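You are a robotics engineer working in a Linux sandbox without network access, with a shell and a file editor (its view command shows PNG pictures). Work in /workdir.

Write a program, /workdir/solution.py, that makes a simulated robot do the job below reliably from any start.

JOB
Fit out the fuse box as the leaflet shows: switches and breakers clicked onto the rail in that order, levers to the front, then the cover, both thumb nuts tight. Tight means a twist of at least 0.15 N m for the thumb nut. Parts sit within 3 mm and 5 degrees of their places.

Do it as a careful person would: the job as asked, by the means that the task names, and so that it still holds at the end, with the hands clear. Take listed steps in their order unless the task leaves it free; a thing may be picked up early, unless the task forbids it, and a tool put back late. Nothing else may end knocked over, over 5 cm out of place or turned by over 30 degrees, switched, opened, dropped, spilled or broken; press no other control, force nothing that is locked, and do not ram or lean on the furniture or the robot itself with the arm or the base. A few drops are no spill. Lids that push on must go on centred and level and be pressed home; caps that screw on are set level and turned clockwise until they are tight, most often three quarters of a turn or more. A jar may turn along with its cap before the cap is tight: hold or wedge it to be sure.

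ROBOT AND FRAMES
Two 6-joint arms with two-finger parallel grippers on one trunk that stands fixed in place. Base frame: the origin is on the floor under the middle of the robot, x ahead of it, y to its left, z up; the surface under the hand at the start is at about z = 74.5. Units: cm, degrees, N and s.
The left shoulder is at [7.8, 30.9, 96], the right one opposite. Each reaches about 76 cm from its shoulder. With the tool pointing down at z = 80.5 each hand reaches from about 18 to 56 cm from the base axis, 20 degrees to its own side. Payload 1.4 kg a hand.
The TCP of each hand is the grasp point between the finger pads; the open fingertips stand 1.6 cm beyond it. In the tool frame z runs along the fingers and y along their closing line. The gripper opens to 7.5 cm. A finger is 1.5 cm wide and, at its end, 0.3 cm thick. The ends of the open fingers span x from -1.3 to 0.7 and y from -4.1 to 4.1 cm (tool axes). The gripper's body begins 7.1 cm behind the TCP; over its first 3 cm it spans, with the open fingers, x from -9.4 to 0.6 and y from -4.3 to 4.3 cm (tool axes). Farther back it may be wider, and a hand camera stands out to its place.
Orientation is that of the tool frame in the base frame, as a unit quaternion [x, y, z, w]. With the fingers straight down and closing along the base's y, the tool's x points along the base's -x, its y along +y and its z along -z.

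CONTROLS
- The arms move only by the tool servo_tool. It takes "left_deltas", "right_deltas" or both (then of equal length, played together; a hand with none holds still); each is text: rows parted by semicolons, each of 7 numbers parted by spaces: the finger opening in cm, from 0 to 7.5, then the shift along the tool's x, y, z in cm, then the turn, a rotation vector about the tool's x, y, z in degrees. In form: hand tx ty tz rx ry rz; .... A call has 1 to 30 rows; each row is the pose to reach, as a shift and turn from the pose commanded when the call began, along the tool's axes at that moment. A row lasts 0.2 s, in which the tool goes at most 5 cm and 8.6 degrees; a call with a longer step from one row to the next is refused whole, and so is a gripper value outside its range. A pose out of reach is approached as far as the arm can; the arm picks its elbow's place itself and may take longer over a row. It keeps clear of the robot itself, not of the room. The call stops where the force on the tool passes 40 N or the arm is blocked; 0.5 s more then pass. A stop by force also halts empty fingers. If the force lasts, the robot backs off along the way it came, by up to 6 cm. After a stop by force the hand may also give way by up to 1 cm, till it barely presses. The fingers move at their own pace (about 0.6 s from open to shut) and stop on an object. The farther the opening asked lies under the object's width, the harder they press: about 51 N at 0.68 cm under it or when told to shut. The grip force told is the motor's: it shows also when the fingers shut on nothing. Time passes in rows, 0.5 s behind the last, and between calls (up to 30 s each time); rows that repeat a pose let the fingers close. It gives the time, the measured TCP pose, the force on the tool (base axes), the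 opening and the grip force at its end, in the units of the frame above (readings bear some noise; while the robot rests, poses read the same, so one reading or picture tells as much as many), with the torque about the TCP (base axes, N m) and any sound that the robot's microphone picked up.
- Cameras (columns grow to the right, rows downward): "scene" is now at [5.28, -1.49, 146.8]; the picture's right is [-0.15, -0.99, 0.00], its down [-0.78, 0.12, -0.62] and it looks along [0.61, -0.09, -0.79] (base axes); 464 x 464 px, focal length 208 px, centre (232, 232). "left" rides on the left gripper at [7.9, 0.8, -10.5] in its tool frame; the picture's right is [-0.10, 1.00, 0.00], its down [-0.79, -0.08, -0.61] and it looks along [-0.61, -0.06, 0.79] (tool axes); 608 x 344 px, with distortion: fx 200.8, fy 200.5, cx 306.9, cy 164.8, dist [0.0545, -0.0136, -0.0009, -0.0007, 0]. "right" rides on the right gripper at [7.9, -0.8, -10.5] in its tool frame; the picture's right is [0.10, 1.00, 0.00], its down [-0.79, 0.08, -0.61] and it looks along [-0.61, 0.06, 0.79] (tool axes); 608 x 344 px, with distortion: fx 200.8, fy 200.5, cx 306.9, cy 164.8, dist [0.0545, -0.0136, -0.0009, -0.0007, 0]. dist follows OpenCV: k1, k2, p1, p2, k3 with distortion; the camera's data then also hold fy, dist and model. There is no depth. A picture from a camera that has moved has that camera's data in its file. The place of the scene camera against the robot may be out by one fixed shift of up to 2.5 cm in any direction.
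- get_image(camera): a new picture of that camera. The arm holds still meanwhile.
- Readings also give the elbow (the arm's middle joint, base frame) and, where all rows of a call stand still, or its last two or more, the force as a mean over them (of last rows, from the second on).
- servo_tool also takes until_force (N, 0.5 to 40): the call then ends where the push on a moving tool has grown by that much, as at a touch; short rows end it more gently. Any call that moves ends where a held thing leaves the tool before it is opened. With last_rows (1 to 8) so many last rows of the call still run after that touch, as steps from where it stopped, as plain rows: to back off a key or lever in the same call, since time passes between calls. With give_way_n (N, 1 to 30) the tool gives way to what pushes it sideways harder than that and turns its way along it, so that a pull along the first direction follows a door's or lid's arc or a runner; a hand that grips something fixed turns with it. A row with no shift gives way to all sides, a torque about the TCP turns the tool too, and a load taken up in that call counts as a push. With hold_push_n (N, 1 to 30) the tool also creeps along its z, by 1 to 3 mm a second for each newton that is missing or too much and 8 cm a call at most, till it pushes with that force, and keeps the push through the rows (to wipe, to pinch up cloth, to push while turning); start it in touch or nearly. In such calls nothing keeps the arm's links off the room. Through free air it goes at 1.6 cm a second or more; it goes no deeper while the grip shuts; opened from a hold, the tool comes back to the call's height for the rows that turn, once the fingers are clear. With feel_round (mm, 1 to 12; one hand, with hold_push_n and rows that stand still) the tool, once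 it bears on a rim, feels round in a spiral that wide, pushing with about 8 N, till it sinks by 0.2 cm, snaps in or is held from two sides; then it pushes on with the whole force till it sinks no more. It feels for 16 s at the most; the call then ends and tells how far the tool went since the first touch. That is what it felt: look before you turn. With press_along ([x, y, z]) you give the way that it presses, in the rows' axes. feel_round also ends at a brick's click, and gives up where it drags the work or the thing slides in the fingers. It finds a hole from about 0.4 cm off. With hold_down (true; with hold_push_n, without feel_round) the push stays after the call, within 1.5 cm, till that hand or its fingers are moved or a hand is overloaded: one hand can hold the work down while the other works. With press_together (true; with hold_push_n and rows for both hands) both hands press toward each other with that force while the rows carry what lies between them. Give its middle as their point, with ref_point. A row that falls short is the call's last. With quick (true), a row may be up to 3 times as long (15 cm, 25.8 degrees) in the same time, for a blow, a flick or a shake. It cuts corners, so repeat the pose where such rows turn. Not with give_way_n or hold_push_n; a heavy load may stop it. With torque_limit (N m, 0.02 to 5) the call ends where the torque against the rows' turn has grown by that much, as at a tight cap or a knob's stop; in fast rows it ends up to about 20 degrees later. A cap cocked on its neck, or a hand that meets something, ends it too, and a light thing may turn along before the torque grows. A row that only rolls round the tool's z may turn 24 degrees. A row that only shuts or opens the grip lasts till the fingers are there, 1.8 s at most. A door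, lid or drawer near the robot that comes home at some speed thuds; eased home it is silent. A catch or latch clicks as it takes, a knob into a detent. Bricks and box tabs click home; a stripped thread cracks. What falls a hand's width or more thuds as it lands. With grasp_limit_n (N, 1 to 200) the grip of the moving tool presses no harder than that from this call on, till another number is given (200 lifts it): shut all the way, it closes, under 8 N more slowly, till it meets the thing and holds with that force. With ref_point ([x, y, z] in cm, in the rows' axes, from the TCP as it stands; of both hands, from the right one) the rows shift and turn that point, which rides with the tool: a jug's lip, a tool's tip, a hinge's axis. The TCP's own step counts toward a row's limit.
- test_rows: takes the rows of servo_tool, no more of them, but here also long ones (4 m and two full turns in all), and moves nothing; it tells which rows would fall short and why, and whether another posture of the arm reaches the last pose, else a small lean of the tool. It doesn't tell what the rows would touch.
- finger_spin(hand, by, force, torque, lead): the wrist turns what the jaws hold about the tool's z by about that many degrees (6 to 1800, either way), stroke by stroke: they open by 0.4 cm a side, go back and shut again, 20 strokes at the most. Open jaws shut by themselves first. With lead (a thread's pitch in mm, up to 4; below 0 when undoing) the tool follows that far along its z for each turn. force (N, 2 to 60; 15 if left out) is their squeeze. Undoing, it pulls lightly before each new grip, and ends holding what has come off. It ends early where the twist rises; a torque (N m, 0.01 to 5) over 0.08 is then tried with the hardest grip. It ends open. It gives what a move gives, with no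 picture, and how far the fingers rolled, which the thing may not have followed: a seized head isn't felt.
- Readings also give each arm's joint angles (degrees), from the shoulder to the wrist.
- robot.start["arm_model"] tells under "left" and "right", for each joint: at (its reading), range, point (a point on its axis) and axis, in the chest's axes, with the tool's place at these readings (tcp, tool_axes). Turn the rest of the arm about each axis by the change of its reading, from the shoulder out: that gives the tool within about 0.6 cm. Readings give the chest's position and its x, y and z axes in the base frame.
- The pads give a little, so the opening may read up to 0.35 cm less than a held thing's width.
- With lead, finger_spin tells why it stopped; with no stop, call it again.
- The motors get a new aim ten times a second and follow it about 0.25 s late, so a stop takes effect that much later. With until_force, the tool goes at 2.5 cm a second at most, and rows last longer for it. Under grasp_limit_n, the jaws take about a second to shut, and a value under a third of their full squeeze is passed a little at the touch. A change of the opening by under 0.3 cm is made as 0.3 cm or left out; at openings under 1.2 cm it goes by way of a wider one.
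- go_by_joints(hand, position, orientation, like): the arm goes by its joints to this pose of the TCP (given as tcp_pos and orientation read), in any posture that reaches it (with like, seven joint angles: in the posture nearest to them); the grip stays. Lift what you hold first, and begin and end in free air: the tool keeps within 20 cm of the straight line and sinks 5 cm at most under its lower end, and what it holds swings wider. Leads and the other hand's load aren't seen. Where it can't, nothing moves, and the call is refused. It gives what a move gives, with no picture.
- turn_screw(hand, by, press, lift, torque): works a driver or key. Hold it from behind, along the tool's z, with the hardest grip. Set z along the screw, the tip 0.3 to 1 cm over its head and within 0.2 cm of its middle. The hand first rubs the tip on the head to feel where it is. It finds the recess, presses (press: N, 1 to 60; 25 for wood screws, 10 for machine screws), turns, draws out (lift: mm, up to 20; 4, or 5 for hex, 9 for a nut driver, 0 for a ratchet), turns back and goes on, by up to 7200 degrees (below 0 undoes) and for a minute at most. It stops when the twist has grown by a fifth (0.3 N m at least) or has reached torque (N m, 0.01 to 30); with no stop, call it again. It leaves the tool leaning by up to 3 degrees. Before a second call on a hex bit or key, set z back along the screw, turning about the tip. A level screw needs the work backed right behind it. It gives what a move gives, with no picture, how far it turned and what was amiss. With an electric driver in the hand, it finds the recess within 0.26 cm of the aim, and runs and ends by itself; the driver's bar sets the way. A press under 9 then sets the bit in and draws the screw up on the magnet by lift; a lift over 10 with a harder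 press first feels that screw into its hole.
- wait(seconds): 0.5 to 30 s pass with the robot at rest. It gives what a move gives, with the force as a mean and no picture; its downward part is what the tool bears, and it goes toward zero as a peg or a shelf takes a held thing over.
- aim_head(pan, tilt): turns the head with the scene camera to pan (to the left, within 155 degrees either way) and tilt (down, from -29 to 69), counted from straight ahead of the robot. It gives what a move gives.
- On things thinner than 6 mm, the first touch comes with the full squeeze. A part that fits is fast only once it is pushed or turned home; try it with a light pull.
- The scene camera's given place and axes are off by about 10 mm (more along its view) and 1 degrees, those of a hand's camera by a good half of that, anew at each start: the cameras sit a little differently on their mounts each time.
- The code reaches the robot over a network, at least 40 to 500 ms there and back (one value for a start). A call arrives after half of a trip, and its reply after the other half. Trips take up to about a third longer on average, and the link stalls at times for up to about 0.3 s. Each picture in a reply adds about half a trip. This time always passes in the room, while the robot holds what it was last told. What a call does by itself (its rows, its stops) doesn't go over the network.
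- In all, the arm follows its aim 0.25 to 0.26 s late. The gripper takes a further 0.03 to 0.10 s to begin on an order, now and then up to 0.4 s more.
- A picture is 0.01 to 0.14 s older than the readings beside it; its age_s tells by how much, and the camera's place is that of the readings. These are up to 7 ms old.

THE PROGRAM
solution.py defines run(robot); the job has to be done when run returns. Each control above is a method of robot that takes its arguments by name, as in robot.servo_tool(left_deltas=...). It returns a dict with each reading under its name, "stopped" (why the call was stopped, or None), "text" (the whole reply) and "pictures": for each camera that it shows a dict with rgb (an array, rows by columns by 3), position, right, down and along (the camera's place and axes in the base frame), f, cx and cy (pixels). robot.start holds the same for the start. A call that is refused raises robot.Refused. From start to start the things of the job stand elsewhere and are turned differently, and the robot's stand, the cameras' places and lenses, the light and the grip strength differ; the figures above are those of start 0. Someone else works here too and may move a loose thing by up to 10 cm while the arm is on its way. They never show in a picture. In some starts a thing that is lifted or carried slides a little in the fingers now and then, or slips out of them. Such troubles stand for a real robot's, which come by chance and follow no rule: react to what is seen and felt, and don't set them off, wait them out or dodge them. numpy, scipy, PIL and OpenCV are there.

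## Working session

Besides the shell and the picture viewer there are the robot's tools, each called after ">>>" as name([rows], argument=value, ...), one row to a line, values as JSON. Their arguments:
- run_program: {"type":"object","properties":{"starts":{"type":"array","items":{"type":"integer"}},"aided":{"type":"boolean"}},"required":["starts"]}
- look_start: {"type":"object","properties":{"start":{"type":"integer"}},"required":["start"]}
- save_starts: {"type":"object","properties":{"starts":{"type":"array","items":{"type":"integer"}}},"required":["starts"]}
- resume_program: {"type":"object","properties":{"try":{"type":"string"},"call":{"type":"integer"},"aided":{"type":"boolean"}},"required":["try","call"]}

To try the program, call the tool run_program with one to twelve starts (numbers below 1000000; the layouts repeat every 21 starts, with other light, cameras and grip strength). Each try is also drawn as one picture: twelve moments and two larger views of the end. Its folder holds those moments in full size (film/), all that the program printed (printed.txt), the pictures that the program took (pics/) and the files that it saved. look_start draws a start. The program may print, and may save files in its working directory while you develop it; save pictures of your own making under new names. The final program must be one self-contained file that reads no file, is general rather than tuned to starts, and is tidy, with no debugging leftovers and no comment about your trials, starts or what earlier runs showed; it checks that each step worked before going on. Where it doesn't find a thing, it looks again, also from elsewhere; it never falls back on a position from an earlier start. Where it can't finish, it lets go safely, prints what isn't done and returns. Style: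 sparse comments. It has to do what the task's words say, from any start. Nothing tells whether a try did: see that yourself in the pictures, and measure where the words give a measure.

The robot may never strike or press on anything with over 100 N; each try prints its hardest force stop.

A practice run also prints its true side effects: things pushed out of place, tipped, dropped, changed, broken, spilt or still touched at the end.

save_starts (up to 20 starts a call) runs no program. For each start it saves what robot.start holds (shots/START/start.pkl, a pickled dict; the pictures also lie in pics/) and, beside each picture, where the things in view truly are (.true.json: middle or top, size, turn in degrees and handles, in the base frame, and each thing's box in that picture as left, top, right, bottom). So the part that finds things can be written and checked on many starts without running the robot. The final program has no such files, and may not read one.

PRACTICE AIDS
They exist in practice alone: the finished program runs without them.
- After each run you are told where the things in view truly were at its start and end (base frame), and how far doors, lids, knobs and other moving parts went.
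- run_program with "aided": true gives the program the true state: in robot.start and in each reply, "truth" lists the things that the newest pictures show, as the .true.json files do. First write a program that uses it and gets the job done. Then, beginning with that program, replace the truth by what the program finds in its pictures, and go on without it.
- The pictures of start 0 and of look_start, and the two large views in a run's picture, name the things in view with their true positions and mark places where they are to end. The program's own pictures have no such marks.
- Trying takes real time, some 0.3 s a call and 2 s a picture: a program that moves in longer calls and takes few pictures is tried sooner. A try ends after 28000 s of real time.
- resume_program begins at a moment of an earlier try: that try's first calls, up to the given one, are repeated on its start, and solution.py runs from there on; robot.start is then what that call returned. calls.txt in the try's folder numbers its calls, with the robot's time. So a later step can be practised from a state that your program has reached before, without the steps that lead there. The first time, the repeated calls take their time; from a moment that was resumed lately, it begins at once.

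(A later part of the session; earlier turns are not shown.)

```bash
cd /workdir; cat src/d_view.py src/e_hand.py
```

```text
# ---------------------------------------------------------------- pictures

class View:
    """A picture as an ideal pinhole camera would have taken it."""

    def __init__(self, picture):
        image = np.asarray(picture["rgb"], np.float32)
        h, w = image.shape[:2]
        self.f, self.centre = picture["f"], np.array([picture["cx"], picture["cy"]]) - 0.5
        self.free = np.ones((h, w), np.uint8)
        if picture.get("dist") is not None:
            ideal = np.array([[self.f, 0, self.centre[0]], [0, self.f, self.centre[1]], [0, 0, 1]])
            lens = ideal.copy()
            lens[1, 1] = picture.get("fy", self.f)
            maps = cv2.initUndistortRectifyMap(lens, np.asarray(picture["dist"], float), None, ideal, (w, h), cv2.CV_32FC1)
            image = cv2.remap(image, *maps, cv2.INTER_CUBIC, borderMode=cv2.BORDER_REPLICATE)
            self.free = cv2.remap(self.free, *maps, cv2.INTER_NEAREST)
        self.free = cv2.erode(self.free, np.ones((5, 5), np.uint8), borderValue=0)
        self.image = self._balanced(np.clip(image, 0, 255))

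    @staticmethod
    def _balanced(image):
        pixels = cv2.blur(image, (5, 5))[::4, ::4].reshape(-1, 3)
        pixels = pixels[pixels.mean(1) >= np.median(pixels.mean(1))] + 1
        tints = pixels / pixels.mean(1, keepdims=True)
        cast = np.median(tints, axis=0)
        for _ in range(3):
            off = np.linalg.norm(tints - cast, axis=1)
            cast = tints[off <= np.median(off)].mean(0)
        return (image * (140 / np.median(pixels) / cast)).astype(np.float32)

    def pixels(self, points):
        return self.f * points[..., :2] / np.maximum(points[..., 2:], 0.5) + self.centre

    def rays(self, pixels):
        pixels = np.asarray(pixels, float)
        return np.concatenate([(pixels - self.centre) / self.f, np.ones(pixels.shape[:-1] + (1,))], -1)

    def shows(self, pixels):
        h, w = self.free.shape
        u, v = np.clip(np.rint(pixels), 0, (w - 1, h - 1)).astype(int).T
        return self.free[v, u].T > 0

    def hide(self, points, margin):
        hull = cv2.convexHull(np.rint(np.clip(self.pixels(points), -3000, 3000)).astype(np.int32))
        cv2.fillConvexPoly(self.free, hull, 0)
        cv2.polylines(self.free, [hull], True, 0, 2 * margin)

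    def sample(self, pixels, image=None):
        grid = pixels.reshape(len(pixels), -1, 2).astype(np.float32)
        found = cv2.remap(self.image if image is None else image, grid, None, cv2.INTER_LINEAR,
                          borderMode=cv2.BORDER_REPLICATE)
        return found.reshape(pixels.shape[:-1] + (-1,))

    def across(self, points, directions):
        """Pixels of edge points and the edges' normals in the picture."""
        at = self.pixels(points)
        along = unit(self.pixels(points + 0.01 * directions) - at)
        return at, along[:, ::-1] * (-1, 1)

    def find_edges(self, at, normal, step, reach):
        """Offset and strength of the best edge on each normal; step is the expected change of colour, or 0."""
        offsets = np.arange(-np.ceil(reach) - 1.5, np.ceil(reach) + 1.6, 0.5)
        along = normal[:, ::-1] * (1, -1)
        grid = (at[:, None, None] + offsets[:, None, None] * normal[:, None, None]
                + np.array([[-1.3], [0], [1.3]]) * along[:, None, None])
        profile = self.sample(grid).mean(2) @ OPPONENT
        change = (profile[:, 4:] - profile[:, :-4] + profile[:, 3:-1] - profile[:, 1:-3]) / 1.5
        known = np.abs(step).any(1)
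        strength = np.where(known[:, None], np.einsum("nsc,nc->ns", change, step), np.linalg.norm(change, axis=2))
        left, mid, right = strength[:, :-2], strength[:, 1:-1], strength[:, 2:]
        offsets = offsets[3:-3]
        merit = np.where((mid >= left) & (mid > right) & (mid > 0), np.sqrt(np.abs(mid)), 0)
        merit = merit * np.exp(-0.5 * (offsets / reach) ** 2)
        each, best = np.arange(len(at)), merit.argmax(1)
        left, mid, right = left[each, best], mid[each, best], right[each, best]
        fine = np.clip(0.25 * (right - left) / np.maximum(2 * mid - left - right, 1e-6), -0.25, 0.25)
        return offsets[best] + fine, np.where(merit[each, best] > 0, mid, 0)

    def slopes(self, points, normal, origin):
        """How edge points move along their normals per shift and turn about origin (camera axes)."""
        g = np.c_[normal, -(normal * points[:, :2]).sum(1) / points[:, 2]] * self.f / points[:, 2:]
        return np.c_[g, np.cross(points - origin, g)]


OPPONENT = np.array([[1 / 3, 1 / 3, 1 / 3], [0.7, -0.7, 0], [0.45, 0.45, -0.9]], np.float32).T


class Outline:
    """The edges that a shape at pose T (camera frame) shows among other bodies."""

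    def __init__(self, view, shape, T, others=()):
        marks = shape.marks_from(inv(T)[:3, 3])
        points = carry(T, shape.points(marks))
        keep = (points[:, 2] > 3) & view.shows(view.pixels(points))
        keep &= np.linalg.norm(np.cross(unit(points), marks[:, 4:] @ T[:3, :3].T), axis=1) > 0.25
        marks, points = marks[keep], points[keep]
        bodies = [(shape, T)] + list(others)
        keep = cast_all(bodies, points / points[:, 2:])[0] > points[:, 2] - 0.06
        marks, points = marks[keep], points[keep]
        at, normal = view.across(points, marks[:, 4:] @ T[:3, :3].T)
        (d0, c0, n0), (d1, c1, n1) = (cast_all(bodies, view.rays(at + k * normal)) for k in (-0.9, 0.9))
        step = (c1 - c0) @ OPPONENT
        sure = (np.abs(step[:, 0]) > 62) | (np.linalg.norm(step[:, 1:], axis=1) > 25)
        step[:, 0] *= np.where(np.abs(step[:, 0]) > 66, 1, 0.4)
        keep = (np.abs(step[:, 0]) > 5) | sure | (np.abs((n0 * n1).sum(1)) < 0.7) | (np.abs(d0 - d1) > 0.9)
        keep &= np.minimum(d0, d1) > points[:, 2] - 1.2
        self.marks, self.sure = marks[keep], sure[keep]
        self.points, self.directions = shape.points(self.marks), self.marks[:, 4:]
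        self.step = (unit(step) * sure[:, None])[keep]

    def match(self, view, T, reach):
        """Slopes, offsets and weights of the edges found near this outline at pose T."""
        points = carry(T, self.points)
        if not len(points):
            return np.zeros((0, 6)), np.zeros(0), np.zeros(0)
        at, normal = view.across(points, self.directions @ T[:3, :3].T)
        offset, strength = view.find_edges(at, normal, self.step, reach)
        weight = np.clip((strength - 3.5) / 14, 0, 1) * np.where(self.sure, 1, 0.5) * view.shows(at)
        return view.slopes(points, normal, T[:3, 3]), offset, weight

    def scores(self, view, turns, places, blur):
        """How well each of many poses agrees with the blurred picture."""
        some = np.flatnonzero(self.sure) if blur > 1.5 and self.sure.sum() > 20 else np.arange(len(self.sure))
        some = some[np.linspace(0, len(some) - 1, min(len(some), 300)).astype(int)]
        points = self.points[some] @ turns.transpose(0, 2, 1) + places[:, None]
        at = view.pixels(points)
        along = unit(view.pixels(points + 0.01 * self.directions[some] @ turns.transpose(0, 2, 1)) - at)
        side = along[..., ::-1] * (-1, 1) * (0.6 + blur)
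        image = cv2.GaussianBlur(view.image, (0, 0), 0.7 * blur) @ OPPONENT
        change = view.sample(at + side, image) - view.sample(at - side, image)
        size = np.linalg.norm(change, axis=2)
        agree = (change * self.step[some]).sum(2)
        agree = np.where(self.sure[some], agree * np.abs(agree) / (size + 1e-6), 0.35 * size)
        return (agree / (size + 20) * view.shows(at)).mean(1)


def robust(offset, scale):
    return np.clip(1 - (offset / scale) ** 2, 0, 1) ** 2


def search(view, shape, T, spread, others=(), blurs=(5, 3.5, 2.5, 1.8, 1.2, 0.9), count=500):
    """Best pose near T; spread is a matrix that maps unit noise to steps in camera axes."""
    outline = Outline(view, shape, T, others)
    if len(outline.points) < 10:
        return T
    random = np.random.default_rng(0)
    kept, width = np.zeros((1, spread.shape[1])), 1.0
    for k, blur in enumerate(blurs):
        n = count * (4 if k == 0 else 1)
        tries = kept[random.integers(len(kept), size=n)] + width * random.normal(size=(n, kept.shape[1]))
        tries = np.vstack([kept, tries])
        steps = tries @ spread.T
        score = outline.scores(view, Rotation.from_rotvec(steps[:, 3:]).as_matrix() @ T[:3, :3],
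                               T[:3, 3] + steps[:, :3], blur)
        score -= 0.001 * (tries ** 2).sum(1)
        kept, width = tries[np.argsort(-score)[:20]], width * (0.4 if k == 0 else 0.62)
    return nudged(T, spread @ kept[0])


class Fit:
    """A shape's pose in the camera, refined on the picture's edges; prior is an information matrix."""

    def __init__(self, view, shape, T, others=(), prior=None, expected=None, reaches=(4, 3, 2, 1.5)):
        prior = np.diag([0.3] * 3 + [30] * 3) if prior is None else prior
        expected = T if expected is None else expected
        for k, reach in enumerate(reaches):
            if k in (0, len(reaches) - 2):
                outline = Outline(view, shape, T, others)
            slopes, offset, weight = outline.match(view, T, reach)
            step, pull = np.zeros(6), prior @ gap(T, expected)
            for scale in (2, 1.4, 1, 0.8):
                w = weight * robust(offset - slopes @ step, scale * reach)
                self.information = (slopes.T * w) @ slopes
                step = np.linalg.solve(self.information + prior, (slopes.T * w) @ offset + pull)
            T = nudged(T, step)
        self.T, self.outline = T, outline
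        self.rest = (slopes.T * w) @ (offset - slopes @ step)
        self.hits = (np.abs(offset - slopes @ step) < 0.9) & (weight > 0.1)
        self.count = int(outline.sure.sum())
        self.quality = self.hits[outline.sure].sum() / max(self.count, 12)

    def pull(self, expected):
        """The edges' pull on a pose, to go with the information matrix."""
        return self.information @ gap(expected, self.T) + self.rest


# Corners of a finger's outline in the tool frame, y counted from the pad, and samples per edge.
FINGER = np.array([[0.6, 2.49, -5.2], [0.53, 2.08, -4.0], [0.49, 0.73, -0.66], [0.55, 0.31, 1.6], [0.82, -0.07, 1.62],
                   [-0.66, -0.035, 1.63], [-2.79, 0.07, -0.6], [-4.44, 0.195, -2.4]])
FINGER_SAMPLES = (3, 12, 6, 1, 2, 8, 8)


class Fingers(Outline):
    def __init__(self, opening):
        points, directions = [], []
        for side in (1, -1):
            corners = (FINGER + Y * opening / 2) * (1, side, 1)
            for a, b, n in zip(corners, corners[1:], FINGER_SAMPLES):
                points.append(np.linspace(a, b, n + 2)[1:-1])
                directions.append(np.tile(unit(b - a) * side, (n, 1)))
        self.points, self.directions = np.vstack(points), np.vstack(directions)
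        self.sure = np.ones(len(self.points), bool)
        self.step = np.tile(X, (len(self.points), 1))


def camera_pose(picture):
    axes = np.array([picture["right"], picture["down"], picture["along"]]).T
    return pose(Rotation.from_matrix(axes).as_matrix(), picture["position"])


class HandCamera:
    """Finds from the fingers' outlines where the tool lies in the camera's frame."""
    PRIOR = np.diag(1 / np.array([0.4, 0.4, 0.7] + [0.6 * DEG] * 3) ** 2)

    def __init__(self, picture, read, opening):
        self.nominal = self.tool = inv(camera_pose(picture)) @ read
        self.samples = []
        self.calibrate(picture, opening)

    def calibrate(self, picture, opening):
        self.samples.append((View(picture), Fingers(opening)))
        random, T = np.random.default_rng(0), self.nominal.copy()
        for blur, width in ((4, 0.6), (2.5, 0.25), (1.5, 0.1)):
            places = T[:3, 3] + width * random.normal(size=(1500, 3)) * (1, 1, 1.5)
            turns = np.tile(T[:3, :3], (len(places), 1, 1))
            T[:3, 3] = places[np.argmax(sum(fingers.scores(view, turns, places, blur) for view, fingers in self.samples))]
        for reach in (4, 3, 3, 2, 2, 1.5, 1.5):
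            slopes, offset, weight = map(np.concatenate, zip(*(f.match(view, T, reach) for view, f in self.samples)))
            weighted = slopes.T * weight * robust(offset, 1.2 * reach) * 4 / np.sqrt(len(self.samples))
            T = nudged(T, np.linalg.solve(weighted @ slopes + self.PRIOR,
                                          weighted @ offset + self.PRIOR @ gap(T, self.nominal)))
        self.tool = T

    def view(self, picture, opening):
        view = View(picture)
        blade = np.vstack([FINGER[:3], FINGER[6:], [(0.8, 0, -0.6), (0.8, 0, -6), (-9, 0.3, -4.5), (-9, 2.5, -6)]])
        for side, part in itertools.product((1, -1), (blade, FINGER[2:7])):
            view.hide(carry(self.tool, (part + Y * opening / 2) * (1, side, 1)), 3)
        half = max(5.0, opening / 2 + 2.6)
        view.hide(carry(self.tool, list(itertools.product((-9.4, 0.7), (-half, half), (-11, -5.2)))), 3)
        return view
```

```bash
cd /workdir; cat src/f_belief.py src/g_arm.py src/h_see.py
```

```text
# ---------------------------------------------------------------- what is known, and how well

def spreads(x, y, z, roll, pitch, yaw):
    return np.diag([x, y, z, roll * DEG, pitch * DEG, yaw * DEG]) ** 2


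MODEL_ERROR = spreads(0.02, 0.02, 0.02, 0.1, 0.1, 0.1)


def both(turn):
    return np.kron(np.eye(2), turn)


def lever(offset):
    """Maps a step of a body about one point to its step about another, offset from the first."""
    return np.block([[np.eye(3), np.cross(np.eye(3), offset).T], [np.zeros((3, 3)), np.eye(3)]])


class Belief:
    """A Kalman filter over the things' poses and the errors of the arms' readings."""

    def __init__(self):
        self.members, self.cov = [], np.zeros((0, 0))

    def reset(self, member, cov):
        if member not in self.members:
            member.slot = slice(len(self.cov), len(self.cov) + len(cov))
            self.members.append(member)
            self.cov = np.pad(self.cov, (0, len(cov)))
        self.fade(member.slot, 0, cov)

    def fade(self, slot, kept, noise):
        self.cov[slot] *= kept
        self.cov[:, slot] *= kept
        self.cov[slot, slot] += noise

    def slopes(self, *parts):
        rows = np.zeros((6, len(self.cov)))
        for member, block in parts:
            rows[:, member.slot] = block
        return rows

    def update(self, rows, pull, information):
        gain = self.cov @ rows.T @ np.linalg.inv(np.eye(6) + information @ (rows @ self.cov @ rows.T + MODEL_ERROR))
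        self.cov = self.cov - gain @ information @ rows @ self.cov
        self.cov = (self.cov + self.cov.T) / 2
        for member in self.members:
            member.correct(gain[member.slot] @ pull)


class Thing:
    """T is its pose in the base frame or, while an arm holds it, in that arm's tool frame."""

    def __init__(self, name, shape, weight=0.0):
        self.name, self.shape, self.weight, self.T, self.holder = name, shape, weight, None, None
        self.middle = (shape.lo.min(0) + shape.hi.max(0)) / 2

    def correct(self, step):
        if self.T is not None:
            self.T = nudged(self.T, step)

    @property
    def place(self):
        return self.holder.tool @ self.T if self.holder else self.T


# ---------------------------------------------------------------- arms

UPPER_ARM, FOREARM, ELBOW_BEND = 26.4, 25.224, 13.76
WRIST = np.array([-4.4, 0, -16.63])
JOINT_RANGES = np.array([[-100, 100], [-40, 118], [20, 160], [-88, 88], [-88, 88], [-118, 118]])
STIFFNESS = np.array([8000, 8000, 8000, 1000, 1000, 1000]) * DEG  # N cm per degree
DOWN = pose(np.diag([-1.0, 1, -1]))


class Linkage:
    """Kinematics of one arm, with angles in degrees, counted alike on both sides."""

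    def __init__(self, base):
        self.base = np.asarray(base, float)

    def frames(self, q):
        """The tool's pose, and a point and the axis of each joint."""
        links = ((self.base, Z, q[0]), (2 * X, Y, q[1]), (UPPER_ARM * Z, Y, q[2] - ELBOW_BEND),
                 (FOREARM * Z, Y, q[3] + ELBOW_BEND), (7.4 * Z, -X, q[4]), ((0, 0, 0), -Z, q[5]))
        T, points, axes = np.eye(4), [], []
        for offset, axis, angle in links:
            T = T @ shift(*offset) @ spin(axis, angle)
            points.append(T[:3, 3])
            axes.append(T[:3, :3] @ axis)
        return T @ shift(*-WRIST), np.array(points), np.array(axes)

    def joints(self, T):
        """Joint angles for one or many tool poses; beyond reach the elbow's angle goes on falling."""
        x, z = T[..., :3, 0], T[..., :3, 2]
        wrist = T[..., :3, 3] + T[..., :3, :3] @ WRIST - self.base
        out = unit(wrist * (1, 1, 0))
        pitch = np.arctan2((z * out).sum(-1), z[..., 2]) % (2 * np.pi)
        sin, cos = np.sin(pitch), np.cos(pitch)
        r, h = (wrist * out).sum(-1) - 2 - 7.4 * sin, wrist[..., 2] - 7.4 * cos
        stretch = (r ** 2 + h ** 2 - UPPER_ARM ** 2 - FOREARM ** 2) / (2 * UPPER_ARM * FOREARM)
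        bend = np.arccos(np.clip(stretch, -1, 1))
        lift = np.arctan2(r, h) - np.arctan2(FOREARM * np.sin(bend), UPPER_ARM + FOREARM * np.cos(bend))
        elbow = bend + ELBOW_BEND * DEG
        hinge = sin[..., None] * Z - cos[..., None] * out
        twist = np.arctan2((np.cross(hinge, x) * z).sum(-1), -(hinge * x).sum(-1))
        return np.stack([np.arctan2(out[..., 1], out[..., 0]), lift, elbow - np.maximum(stretch - 1, 0),
                         pitch - lift - elbow, np.arcsin((z * np.cross(Z, out)).sum(-1)), twist], -1) / DEG

    def margin(self, T):
        q = self.joints(T)
        return np.minimum(q - JOINT_RANGES[:, 0], JOINT_RANGES[:, 1] - q).min(-1)

    def leaned(self, T, margin=4):
        """T with the fingers swung outward as far as it takes to reach it."""
        side = unit(np.cross(T[:3, 3] + T[:3, :3] @ WRIST - self.base, Z))
        tries = np.array([pose(rot(side * lean * DEG) @ T[:3, :3], T[:3, 3]) for lean in range(60)])
        return tries[np.argmax(np.minimum(self.margin(tries), margin))]

    def error_slopes(self, T):
        """How joint offsets (degrees) and sag under weight move the tool."""
        tool, points, axes = self.frames(self.joints(T))
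        slopes = np.r_[np.cross(axes, tool[:3, 3] - points).T, axes.T] * DEG
        weights = ((1.5, points[1:3].mean(0), 1), (1, points[2:4].mean(0), 2), (0.5, points[4], 3),
                   (1, carry(tool, (-4, 0, -10)), 5))
        load = [sum(mass * np.cross(Z, at - points[j]) @ axes[j] for mass, at, link in weights if link >= j)
                for j in range(1, 5)]
        return np.c_[slopes, slopes[:, 1:5] * load / (80, 50, 10, 10)]


class Arm:
    ERRORS = np.diag([0.6, 1.2, 1.2, 3, 2.5, 3] + [0.7] * 4 + [0.5] * 3 + [0.1] * 3 + [0.4 * DEG] * 3) ** 2
    PLAY = spreads(0.08, 0.08, 0.06, 0.2, 0.2, 0.2)

    def __init__(self, robot, side, belief):
        self.robot, self.side, self.belief, self.held = robot, side, belief, None
        points = robot.start["arm_model"][side]["point"]
        self.links = Linkage(np.r_[points[0][:2], points[1][2]] + robot.start["chest position"])
        self.home_slopes = self.links.error_slopes(shift(*self.links.base + (30, 0, -6)) @ DOWN)
        self.home_slopes[3:] = 0
        self.errors = np.zeros(len(self.ERRORS) + 6)
        belief.reset(self, block_diag(self.ERRORS, self.PLAY))
        self.read = np.eye(4)
        self.note(robot.start)
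        self.command, self.opening, self.trim = self.read, 7.5, np.zeros(3)
        self.camera = HandCamera(robot.start["pictures"][side], self.read, self.width)

    def note(self, reply):
        read = pose(Rotation.from_quat(reply[self.side + "_orientation"]).as_matrix(), reply[self.side + "_tcp_pos"])
        distance, angle = apart(self.read, read)
        kept = np.exp(-0.1 - distance / 8 - angle / 30)
        self.errors[-6:] *= kept
        self.belief.fade(slice(self.slot.stop - 6, self.slot.stop), kept, (1 - kept ** 2) * self.PLAY)
        self.reply, self.read = reply, read
        self.width, self.force = reply[self.side + "_grip_width"], np.array(reply[self.side + "_force"])

    def correct(self, step):
        self.errors += step

    def slopes(self, read):
        return np.c_[self.links.error_slopes(read) - self.home_slopes, np.eye(6, 3), both(read[:3, :3]), np.eye(6)]

    @property
    def tool(self):
        """Where the tool truly is."""
        return nudged(self.read, self.slopes(self.read) @ self.errors)

    def reading_for(self, tool):
        read = tool
        for _ in range(3):
            read = nudged(tool, -self.slopes(read) @ self.errors)
        return read

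    def play(self, commands, opening=None, **options):
        """Sends poses as rows; tells whether they all ran."""
        self.opening = self.opening if opening is None else opening
        for first in range(0, len(commands), 30):
            rows = [inv(self.command) @ T for T in commands[first:first + 30]]
            text = "; ".join(" ".join(f"{value:.4f}" for value in (self.opening, *T[:3, 3], *rotvec(T[:3, :3]) / DEG))
                             for T in rows)
            self.note(self.robot.servo_tool(**{self.side + "_deltas": text}, **options))
            if self.reply["stopped"] or "as far as the arm can" in self.reply["text"]:
                self.command = self.read
                return False
            self.command = commands[first + len(rows) - 1]
        return True

    def steps(self, commands, pace=4.0):
        rows = [self.command]
        for goal in commands:
            distance, angle = apart(rows[-1], goal)
            count = int(max(distance / pace, angle / min(8.0, 3 * pace))) + 1
            rows += [nudged(rows[-1], gap(rows[-1], goal) * k / count) for k in range(1, count + 1)]
        return rows[1:]

    def command_for(self, tool, force=(0, 0, 0), at=None):
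        """The command under which the soft joints keep this pose while the tool bears its load and pushes."""
        q = self.links.joints(self.reading_for(tool))
        _, points, axes = self.links.frames(q)
        torques = np.cross((tool[:3, 3] if at is None else at) - points, force)
        if self.held:
            torques = torques + np.cross(carry(tool @ self.held.T, self.held.middle) - points, self.held.weight * Z)
        q += (torques * axes).sum(1) / STIFFNESS
        return shift(*self.trim) @ self.links.frames(np.clip(q, *JOINT_RANGES.T))[0]

    def move(self, *tools, force=(0, 0, 0), at=None, pace=4.0, rest=0, **options):
        rows = self.steps([self.command_for(tool, force, at) for tool in tools], pace)
        return self.play(rows + rows[-1:] * rest, **options)

    def push(self, tool, forces, at=None, pace=1.5, rest=0, **options):
        rows = self.steps([self.command_for(tool, force, at) for force in forces], pace)
        return self.play(rows + rows[-1:] * rest, **options)

    def settle(self, tool, point=(0, 0, 0), within=0.12, tries=3, pace=1.5):
        """Goes to a pose in free air and trims away what a point of the tool is left short by."""
        self.move(tool, pace=pace, rest=1)
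        for _ in range(tries):
            short = carry(tool, point) - carry(self.tool, point)
            if np.linalg.norm(short) < within:
                break
            self.trim = np.clip(self.trim + 0.8 * short, -0.8, 0.8)
            self.move(tool, pace=pace, rest=1)

    def fingers(self, opening, **options):
        self.play([self.command] * 2, opening, **options)


# ---------------------------------------------------------------- looking

class Bench:
    """The things on the table, as far as they have been seen."""

    def __init__(self, robot):
        self.robot, self.belief = robot, Belief()
        self.left, self.right = (Arm(robot, side, self.belief) for side in ("left", "right"))
        self.box, self.cover = Thing("fuse box", box_shape()), Thing("cover", cover_shape(), 1.2)
        self.rack, self.tray = Thing("breaker board", breaker_board_shape()), Thing("cover board", cover_board_shape())
        self.breakers = [Thing(name, breaker_shape(name), 0.6 * WIDTHS[name]) for name in LEAFLET_ORDER]
        self.nuts = [Thing("thumb nut", nut_shape()) for _ in range(2)]
        self.things = [self.box, self.cover, self.rack, self.tray] + self.breakers + self.nuts

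    def put(self, thing, T, cov, holder=None):
        thing.T, thing.holder = T, holder
        self.belief.reset(thing, cov)

    def known(self, *but):
        return [thing for thing in self.things if thing.T is not None and thing not in but]

    def picture(self, arm):
        picture = self.robot.get_image(camera=arm.side)["pictures"][arm.side]
        if not arm.held and arm.width > 4 and len(arm.camera.samples) < 4:
            arm.camera.calibrate(picture, arm.width)
        return arm.camera.view(picture, arm.width)

    def track(self, arm, view, thing):
        camera = arm.camera.tool @ inv(arm.tool)
        expected = camera @ thing.place
        if thing.holder:
            rows = self.belief.slopes((thing, both(arm.camera.tool[:3, :3])))
        else:
            moved = lever(thing.T[:3, 3] - arm.tool[:3, 3]) @ arm.slopes(arm.read)
            rows = both(camera[:3, :3]) @ self.belief.slopes((thing, np.eye(6)), (arm, -moved))
        cov = rows @ self.belief.cov @ rows.T + spreads(0.02, 0.02, 0.02, 0.1, 0.1, 0.1)
        others = [(other.shape, camera @ other.place) for other in self.known(thing)]
        T = search(view, thing.shape, expected, np.linalg.cholesky(cov), others)
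        fit = Fit(view, thing.shape, T, others, np.linalg.inv(cov), expected)
        if fit.quality > 0.55:
            self.belief.update(rows, fit.pull(expected), fit.information)
        return fit

    def look(self, arm, *things):
        view = self.picture(arm)
        return [self.track(arm, view, thing) for thing in things]
```

```bash
cd /workdir; cat exp/lib.py exp/e5.py; cat tools/b.sh tools/ed.py tools/o.py tools/u.py
```

```text
import pickle, time, traceback
np.set_printoptions(precision=2, suppress=True, linewidth=200)
LOG, NOTES = [], []
def note(*a):
    NOTES.append(f'[{len(LOG)}] ' + ' '.join(str(np.round(x, 2)) if isinstance(x, (float, np.floating)) else str(x) for x in a))
def show(T): return np.r_[T[:3, 3], rotvec(T[:3, :3]) / DEG]
def showgap(a, b): g = gap(a, b); return np.r_[g[:3], g[3:] / DEG]
def ori(x, y, z, yaw=0, lean=0, roll=0): return standing(x, y, z, yaw) @ spin(Y, -lean) @ spin(X, roll) @ DOWN
class Spy:
    def __init__(s, robot): s._r = robot; s.start = robot.start; s.Refused = robot.Refused; s.truth = {}; s.eat(robot.start)
    def eat(s, r):
        n = 0
        for t in r.get('truth') or []:
            k = t['name']
            if k == 'thumb nut': k += str(n); n += 1
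            s.truth[k] = t
    def __getattr__(s, k):
        def call(**kw):
            r = getattr(s._r, k)(**kw); s.eat(r)
            LOG.append(dict(tag=k, kw=kw, r=r))
            txt = ' | '.join(l for l in r['text'].split('\n') if not l.startswith(('clock', 'left_', 'right_', 'chest', 'head', 'left joints', 'right joints', 'stopped in', 'truth')))
            side = kw.get('hand') or ('left' if 'left_deltas' in kw else 'right')
            if k == 'get_image': note('pic', kw['camera'])
            else: note(k[:5], side[0], 't=%.1f' % r['clock'], r[side + '_tcp_pos'], 'F', r.get(side + '_mean force', r[side + '_force']), 'g', r[side + '_grip_width'], r[side + '_grasp_force'], {a: b for a, b in kw.items() if 'deltas' not in a} or '', r['stopped'] or '', txt[:300])
            return r
        return call
def true_pose(robot, name):
    for k, t in robot.truth.items():
        if k == name or k.split()[0] == name or (name == 'cover' and k == 'fuse box cover'):
            if name == 'cover' and k == 'cover board': continue
            return standing(t['centre'][0], t['centre'][1], t['foot_top_z'][0], t['yaw'] + 90)
_track = Bench.track
def track(self, arm, view, thing, *a, **k):
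    t0 = time.process_time(); before = inv(arm.tool) @ thing.place
    fit = _track(self, arm, view, thing, *a, **k)
    LOG[-1].setdefault('fits', []).append((thing.name, fit.T, carry(fit.T, fit.outline.points), fit.hits, fit.outline.sure))
    LOG[-1].update(mount=arm.camera.tool, tool=arm.tool, read=arm.read, width=arm.width, world=[(t.name, t.place) for t in self.known()])
    note('   fit', thing.name, 'q', fit.quality, fit.count, 'at', show(thing.place), 'chg', showgap(before, inv(arm.tool) @ thing.place), '%.1fs' % (time.process_time() - t0))
    return fit
Bench.track = track
_play = Arm.play
def play(self, *a, **k):
    ok = _play(self, *a, **k); LOG[-1].update(cmd=self.command, read=self.read, side=self.side)
    return ok
Arm.play = play
def run(robot):
    try: main(Spy(robot))
    except Exception: note(traceback.format_exc()); print(traceback.format_exc()[-900:])
    finally:
        pickle.dump(dict(start=robot.start, log=LOG), open('log.pkl', 'wb')); open('notes.txt', 'w').write('\n'.join(NOTES))
def seed(b, robot):
    for t in b.things:
        T = true_pose(robot, t.name + (str(b.nuts.index(t)) if t in b.nuts else ''))
        if T is not None: b.put(t, T, spreads(.3, .3, .03, .1, .1, 1))
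def mv(x=0, y=0, z=0): return np.array([x, y, z, 0, 0, 0.])
def tru(robot, name):
    B = true_pose(robot, 'fuse box')
    for k, t in robot.truth.items():
        if k == name or (k.split()[0] == name and name != 'cover') or (name == 'cover' and k == 'fuse box cover'):
            return f"TRUE {carry(inv(B), t['centre'])} yaw {t['yaw'] - robot.truth['fuse box']['yaw']} tilt {t['tilt']} box {B[:2, 3]} {yaw_of(B):.0f}"
def main(robot):
    b = Bench(robot); L, R = b.left, b.right
    seed(b, robot); b.put(b.box, standing(49, -7.5, 74.5), spreads(.3, .3, .02, .05, .05, 1))
    def see(A, t, *o):
        b.belief.fade(t.slot, 1, spreads(.3, .02, .3, .2, 2, .2)); b.belief.fade(b.box.slot, 1, spreads(.05, .05, 0, 0, 0, .2))
        b.look(A, t, *o); note('REL', t.name, show(inv(b.box.T) @ t.place), tru(robot, t.name))
    def grab(A, t, G, op, *o):
        A.trim *= 0
        A.move(A.links.leaned(shift(z=10) @ t.T @ G), opening=op)
        A.move(shift(z=3.5) @ t.T @ G, pace=2); b.belief.fade(t.slot, 1, spreads(.2, .2, 0, 0, 0, 1)); b.look(A, *o, t)
        A.settle(shift(z=1.5) @ t.T @ G); b.look(A, *o, t)
        A.settle(t.T @ G, tries=1)
        A.fingers(0); b.put(t, inv(A.tool) @ t.T, spreads(.1, .1, .1, 1, 2, 1), A); A.held = t
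        A.move(shift(z=2) @ A.tool, pace=.7); b.look(A, t, *o)
    def drop(A, t, op):
        A.held = None; A.move(A.tool, pace=1.5); b.put(t, t.place, spreads(.1, .1, .1, 1, 1, 1)); A.fingers(op)
        A.move(A.links.leaned(shift(z=4) @ A.tool), pace=1); b.look(A, b.box, t); note('END', t.name, show(inv(b.box.T) @ t.place), tru(robot, t.name))
        A.move(A.links.leaned(shift(z=5) @ A.tool))
    L.move(ori(30, 36, 93, 0, 0)); b.look(L, b.rack, *b.breakers)
    R.move(ori(34, -40, 90)); b.look(R, b.cover, b.tray, *b.nuts)
    R.move(ori(34, -10, 92)); b.look(R, b.box)
    B = b.box.T
    R.move(B @ ori(-5.6, 0, 11, 0, 0), pace=2); R.move(B @ ori(-5.6, 0, 6.8, 0, 0), pace=1)
    R.move(B @ ori(-6.4, 0, 6.8, 0, 0), force=(-5, 0, 0), pace=.7, rest=2)
    R.move(B @ ori(-17, 0, 6.8, 0, 0), force=(-9, 0, 0), pace=.7, rest=2)
    R.move(shift(x=1) @ R.tool, pace=1.5); R.move(shift(z=8) @ R.tool)
    R.move(ori(26, -12, 93)); b.put(b.box, B @ shift(-10), spreads(1, 1, .02, .05, .05, 3)); b.look(R, b.box); note(robot.truth['fuse box'])
    R.move(ori(25, -42, 95))
    for br in b.breakers:
        G = ori(0, -.15, SHOULDER + 1.9, -90, 12)
        grab(L, br, G, 6.5, b.rack)
        if not L.move(L.links.leaned(shift(z=8) @ L.tool), pace=2): L.held = None; br.T = None; continue
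        goal = lambda h, y=0: b.box.T @ shift(0, slot_y(br.name) - y, RAIL_TOP - GROOVE + h) @ inv(br.T)
        if not L.move(L.links.leaned(goal(8.5, 1))): L.held = None; br.T = None; continue
        see(L, br, b.box); foot = br.T[:3, 3]
        h = 3.2 if br.name == 'green' else 1.2
        L.settle(goal(3.4, .6), foot, .2); see(L, br, b.box)
        L.settle(goal(h, .3), foot, .15)
        ax = b.box.T[:3, :3]; at = carry(goal(0), foot)
        L.move(goal(h), force=ax @ (0, 1, 0), at=at + 3 * Z, pace=.5)
        L.move(goal(0), force=ax @ (0, 1, -2.5), at=at + 3 * Z, pace=.4, rest=2); see(L, br, b.box)
        if (inv(b.box.T) @ br.place)[2, 3] > 2.38: L.push(goal(0), [ax @ (k * 2, 1, -3) for k in (1, -1, 0)], at, pace=.4, rest=2); see(L, br, b.box)
        for f in (20, 28, 35):
            L.push(goal(0), [ax @ (0, .5, -f)], at, rest=2); note('rel', f, show(inv(b.box.T) @ br.place))
            if 'snap' in L.reply['text']: break
        L.push(goal(0), [ax @ (0, 0, -2)], at)
        drop(L, br, 6)
    L.move(ori(28, 38, 95, -45))
    c = b.cover
    R.move(ori(34, -40, 95, 45))
    grab(R, c, ori(BAR_X, 0, PLATE + 1.8, 90), 4)
    R.move(R.links.leaned(shift(z=8) @ R.tool), pace=2)
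    goal = lambda h: b.box.T @ shift(0, 0, RIM + h) @ inv(c.T)
    R.move(goal(4.5)); see(R, c, b.box, *b.breakers)
    for h in (2.8, 1.9, 1.9):
        R.settle(goal(h), c.T[:3, 3], .08); see(R, c, b.box)
    ax = b.box.T[:3, :3]; at = carry(b.box.T, (0, 0, RIM))
    R.move(goal(0), force=(0, 0, -2), at=at, pace=.3, rest=2); see(R, c, b.box)
    R.push(goal(0), [(1.5 * np.cos(a), 1.5 * np.sin(a), -2) for a in np.arange(8)] + [(0, 0, -2)], at, pace=.5, rest=2); see(R, c, b.box)
    drop(R, c, 3)
    for n, k in zip(b.nuts, (-1, 1)):
        grab(R, n, ori(0, 0, NUT_HUB + 1.3, 45), 5, b.tray)
        R.move(R.links.leaned(shift(z=9) @ R.tool), pace=2)
        goal = lambda h: b.box.T @ standing(0, k * STUD_Y, STUD_TOP + h, 20 if k > 0 else 0) @ inv(n.T)
        R.move(R.links.leaned(goal(3))); see(R, n, c, b.box)
        for h in (.6, .4):
            R.settle(goal(h), n.T[:3, 3], .08); see(R, n, c, b.box)
        R.move(goal(-.5), force=(0, 0, -2), pace=.3, rest=2); see(R, n, c, b.box); note(tru(robot, 'thumb nut0'), tru(robot, 'thumb nut1'))
        R.move(R.tool, force=(0, 0, -1))
        for j in range(6):
            R.note(robot.finger_spin(hand='right', by=360 if j < 2 else 1080, torque=.2, lead=.7)); R.command = R.read; note(tru(robot, 'thumb nut0'), tru(robot, 'thumb nut1'), show(inv(b.box.T) @ R.tool), R.reply['right_wrist_torque'])
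            if R.reply['stopped']: break
        drop(R, n, 4)
#!/bin/bash
cd /workdir; cat src/[a-z]_*.py exp/lib.py exp/$1.py > solution.py; python3 -m pyflakes solution.py 2>/dev/null; python3 -c "import ast;ast.parse(open('solution.py').read())"
def sub(p,*pairs):
    s=open(p).read()
    for a,b in pairs:
        assert s.count(a)==1,(s.count(a),a)
        s=s.replace(a,b)
    open(p,'w').write(s)
def cut(p,a,b,new):
    s=open(p).read();i=s.index(a);j=s.index(b,i+1) if b else len(s)
    open(p,'w').write(s[:i]+new+s[j:])
# overlay: o.py run scale cols n...
import sys;sys.path.insert(0,'/workdir/tools')
from u import *
exec(''.join(open(f).read() for f in sorted(glob.glob('/workdir/src/[a-e]_*.py'))))
d=load(sys.argv[1])['log'];sc=float(sys.argv[2]);ims=[]
for n in sys.argv[4:]:
    crop=(60,0,560,260);raw=n.endswith('r');n=n.rstrip('r')
    if ':' in n: n,c=n.split(':');crop=tuple(map(int,c.split(',')))
    e=d[int(n)-1];cam,p=next(iter(e['r']['pictures'].items()));v=View(p)
    if cam=='scene' and crop==(60,0,560,260): crop=(0,100,464,360)
    im=cv2.resize((255*np.clip(v.image/255,0,1)**.8).astype(np.uint8),None,fx=sc,fy=sc,interpolation=cv2.INTER_CUBIC)
    for name,T,pts,hits,sure in ([] if raw else e.get('fits',[])):
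        for (x,y),h,s in zip((v.pixels(pts)+.5)*sc-.5,hits,sure):
            if abs(x)<1e4 and abs(y)<1e4: cv2.circle(im,(int(x*16),int(y*16)),12,((0,255,0) if s else (0,200,255)) if h else ((255,0,0) if s else (255,0,255)),-1,cv2.LINE_AA,4)
    im=np.ascontiguousarray(im[int(crop[1]*sc):int(crop[3]*sc),int(crop[0]*sc):int(crop[2]*sc)][::(1 if cam=='scene' else -1),::(1 if cam=='scene' else -1)])
    cv2.putText(im,n,(3,12),0,.45,(255,255,0));ims.append(im)
sheet(ims,int(sys.argv[3]))
import pickle,glob,numpy as np,cv2
from PIL import Image,ImageDraw
np.set_printoptions(precision=2,suppress=True,linewidth=200)
def load(run): return pickle.load(open(glob.glob(f'/workdir/runs/{run}*/log.pkl')[0],'rb'))
def pics(d):
    out=[];last=d['start']
    for i,e in enumerate(d['log']):
        if 'clock' in e['r']: last=e['r']
        for cam,p in e['r'].get('pictures',{}).items(): out.append(dict(i=i+1,tag=e['tag'],cam=cam,p=p,rd=last,truth=e['r'].get('truth')))
    return out
def sheet(ims,cols,fn='/workdir/v/a.png'):
    ims=[Image.fromarray(i) if isinstance(i,np.ndarray) else i for i in ims]
    w=max(i.width for i in ims);h=max(i.height for i in ims)
    W=Image.new('RGB',(w*cols,h*((len(ims)+cols-1)//cols)))
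    for k,i in enumerate(ims): W.paste(i,(w*(k%cols),h*(k//cols)))
    W.save(fn)
def zoom(rgb,box,sc,gamma=1,ticks=20):
    x0,y0,x1,y1=box
    a=(255*(rgb[y0:y1,x0:x1]/255.)**gamma).astype(np.uint8)
    im=Image.fromarray(a).resize((int((x1-x0)*sc),int((y1-y0)*sc)),Image.BICUBIC);D=ImageDraw.Draw(im)
    if ticks:
        for x in range(-(-x0//ticks)*ticks,x1,ticks):
            D.text(((x-x0+.5)*sc+2,0),str(x),fill='yellow')
            for y in range(-(-y0//ticks)*ticks,y1,ticks):
                u,v=(x-x0+.5)*sc,(y-y0+.5)*sc;D.ellipse((u-1,v-1,u+1,v+1),fill='red')
        for y in range(-(-y0//ticks)*ticks,y1,ticks): D.text((0,(y-y0+.5)*sc),str(y),fill='yellow')
    return im
```

View /workdir/start0/pics/000_scene.png

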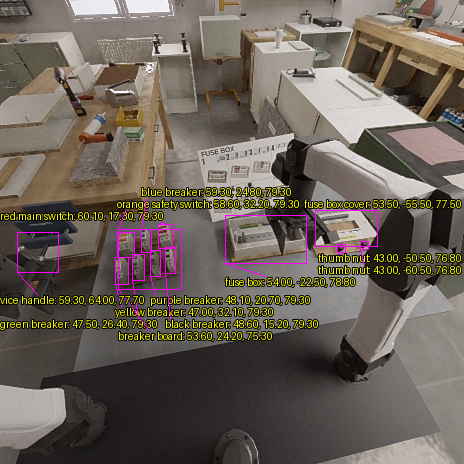

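```bash
cd /workdir; ls runs/009_start10 runs/009_start10/film; grep -nE '^\[(4[4-9]|5[0-9]|6[0-5])\]' runs/009_start10/notes.txt | cut -c1-260
```

```text
runs/009_start10:
calls.txt
film
film.png
log.pkl
notes.txt
pics
printed.txt
solution.py

runs/009_start10/film:
00_0s.png
01_26s.png
02_44s.png
03_69s.png
04_92s.png
05_110s.png
06_138s.png
07_164s.png
08_205s.png
09_255s.png
10_300s.png
11_352s.png
75:[44] servo l t=62.1 [40.31, -0.43, 83.08] F [0.21, -0.43, 0.45] g 5.98 0.1   
76:[45] servo l t=63.7 [40.35, -0.34, 86.46] F [-1.9, 0.9, -0.2] g 5.98 0.0   
77:[46] pic left
78:[46]    fit fuse box q 0.63 182 at [39.66 -7.39 74.5  -0.01  0.   -1.17] chg [-0.21 -0.1  -0.    0.17 -0.36  0.02] 0.2s
79:[46]    fit red q 0.99 68 at [39.78 -1.16 76.6   0.02  0.3  -1.34] chg [ 0.09  0.01 -0.02 -0.03  0.39 -0.09] 0.1s
80:[46] END red [-0.01  6.3   2.1   0.04  0.29 -0.15] TRUE [0.09 6.3  5.7 ] yaw 0.0 tilt 0 box [39.7 -7.3] -1
81:[47] servo l t=65.3 [40.5, -0.33, 91.27] F [-0.4, -0.3, -0.5] g 5.98 0.0   
82:[48] servo l t=68.6 [56.88, 46.58, 89.29] F [-0.8, 0.5, -0.7] g 6.46 0.0   
83:[49] servo l t=70.1 [55.48, 46.4, 82.29] F [-1.4, 0.6, 0.7] g 6.46 0.1   
84:[50] pic left
85:[50]    fit breaker board q 0.19 43 at [48.4  38.54 74.5   0.    0.03  2.62] chg [0. 0. 0. 0. 0. 0.] 0.1s
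86:[50]    fit orange q 0.15 99 at [53.85 46.44 75.6  -0.01 -0.    3.03] chg [0. 0. 0. 0. 0. 0.] 0.1s
87:[51] servo l t=71.7 [57.33, 47.03, 84.15] F [1.3, -0.6, 12.0] g 6.44 0.0   
88:[52] servo l t=72.8 [58.8, 47.32, 86.54] F [-0.6, -0.6, 12.9] g 6.44 0.1   
89:[53] servo l t=73.8 [58.42, 47.2, 86.88] F [-0.7, 0.4, 14.7] g 6.44 0.1   
90:[54] servo l t=74.9 [56.26, 46.5, 84.03] F [-1.75, -0.57, 11.22] g 6.44 0.1   
91:[55] pic left
92:[55]    fit breaker board q 0.94 53 at [48.41 38.53 74.5   0.    0.03  2.73] chg [ 0.04 -0.14 -0.02  0.07  0.02 -0.03] 0.1s
93:[55]    fit orange q 0.44 110 at [53.84 46.43 75.6  -0.01 -0.    3.08] chg [0. 0. 0. 0. 0. 0.] 0.1s
94:[56] servo l t=76.4 [56.13, 46.44, 84.08] F [-1.4, -0.2, 4.6] g 6.44 0.0   
95:[57] servo l t=77.5 [56.13, 46.45, 84.08] F [-0.8, 0.1, 6.3] g 6.44 0.0   
96:[58] servo l t=78.9 [54.29, 46.17, 83.75] F [-1.78, 0.31, 6.43] g 0.0 36.7   
97:[59] servo l t=81.0 [53.77, 45.55, 85.44] F [3.1, 2.3, 0.2] g 0.0 37.3   
98:[60] pic left
99:[60]    fit orange q 0.18 105 at [53.44 45.89 77.33  0.54 -0.77  3.1 ] chg [0. 0. 0. 0. 0. 0.] 0.1s
100:[60]    fit breaker board q 0.8 46 at [48.41 38.54 74.5   0.    0.03  2.67] chg [-0.04  0.06 -0.01 -0.08 -0.08  0.11] 0.1s
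101:[61] servo l t=83.1 [56.45, 46.01, 93.39] F [-1.8, -0.8, -0.9] g 0.0 36.8   
102:[62] servo l t=86.5 [40.02, -5.68, 90.12] F [-0.5, 0.8, 0.0] g 0.0 37.2   
103:[63] pic left
104:[63]    fit orange q 0.14 63 at [39.44 -6.92 81.96 -0.33 -0.17 -1.03] chg [0. 0. 0. 0. 0. 0.] 0.1s
105:[63]    fit fuse box q 0.14 78 at [39.66 -7.46 74.5  -0.02  0.   -1.12] chg [0. 0. 0. 0. 0. 0.] 0.1s
106:[63] REL orange [-0.23  0.53  7.46 -0.31 -0.18  0.09] TRUE [13.26 53.74  4.8 ] yaw 4.0 tilt 0 box [39.7 -7.3] -1
107:[64] servo l t=88.2 [39.16, -4.6, 86.84] F [-1.2, 0.8, 0.0] g 0.0 37.1   
108:[65] servo l t=89.3 [40.67, -4.9, 89.58] F [-0.2, -0.2, 0.3] g 0.0 37.2   
```

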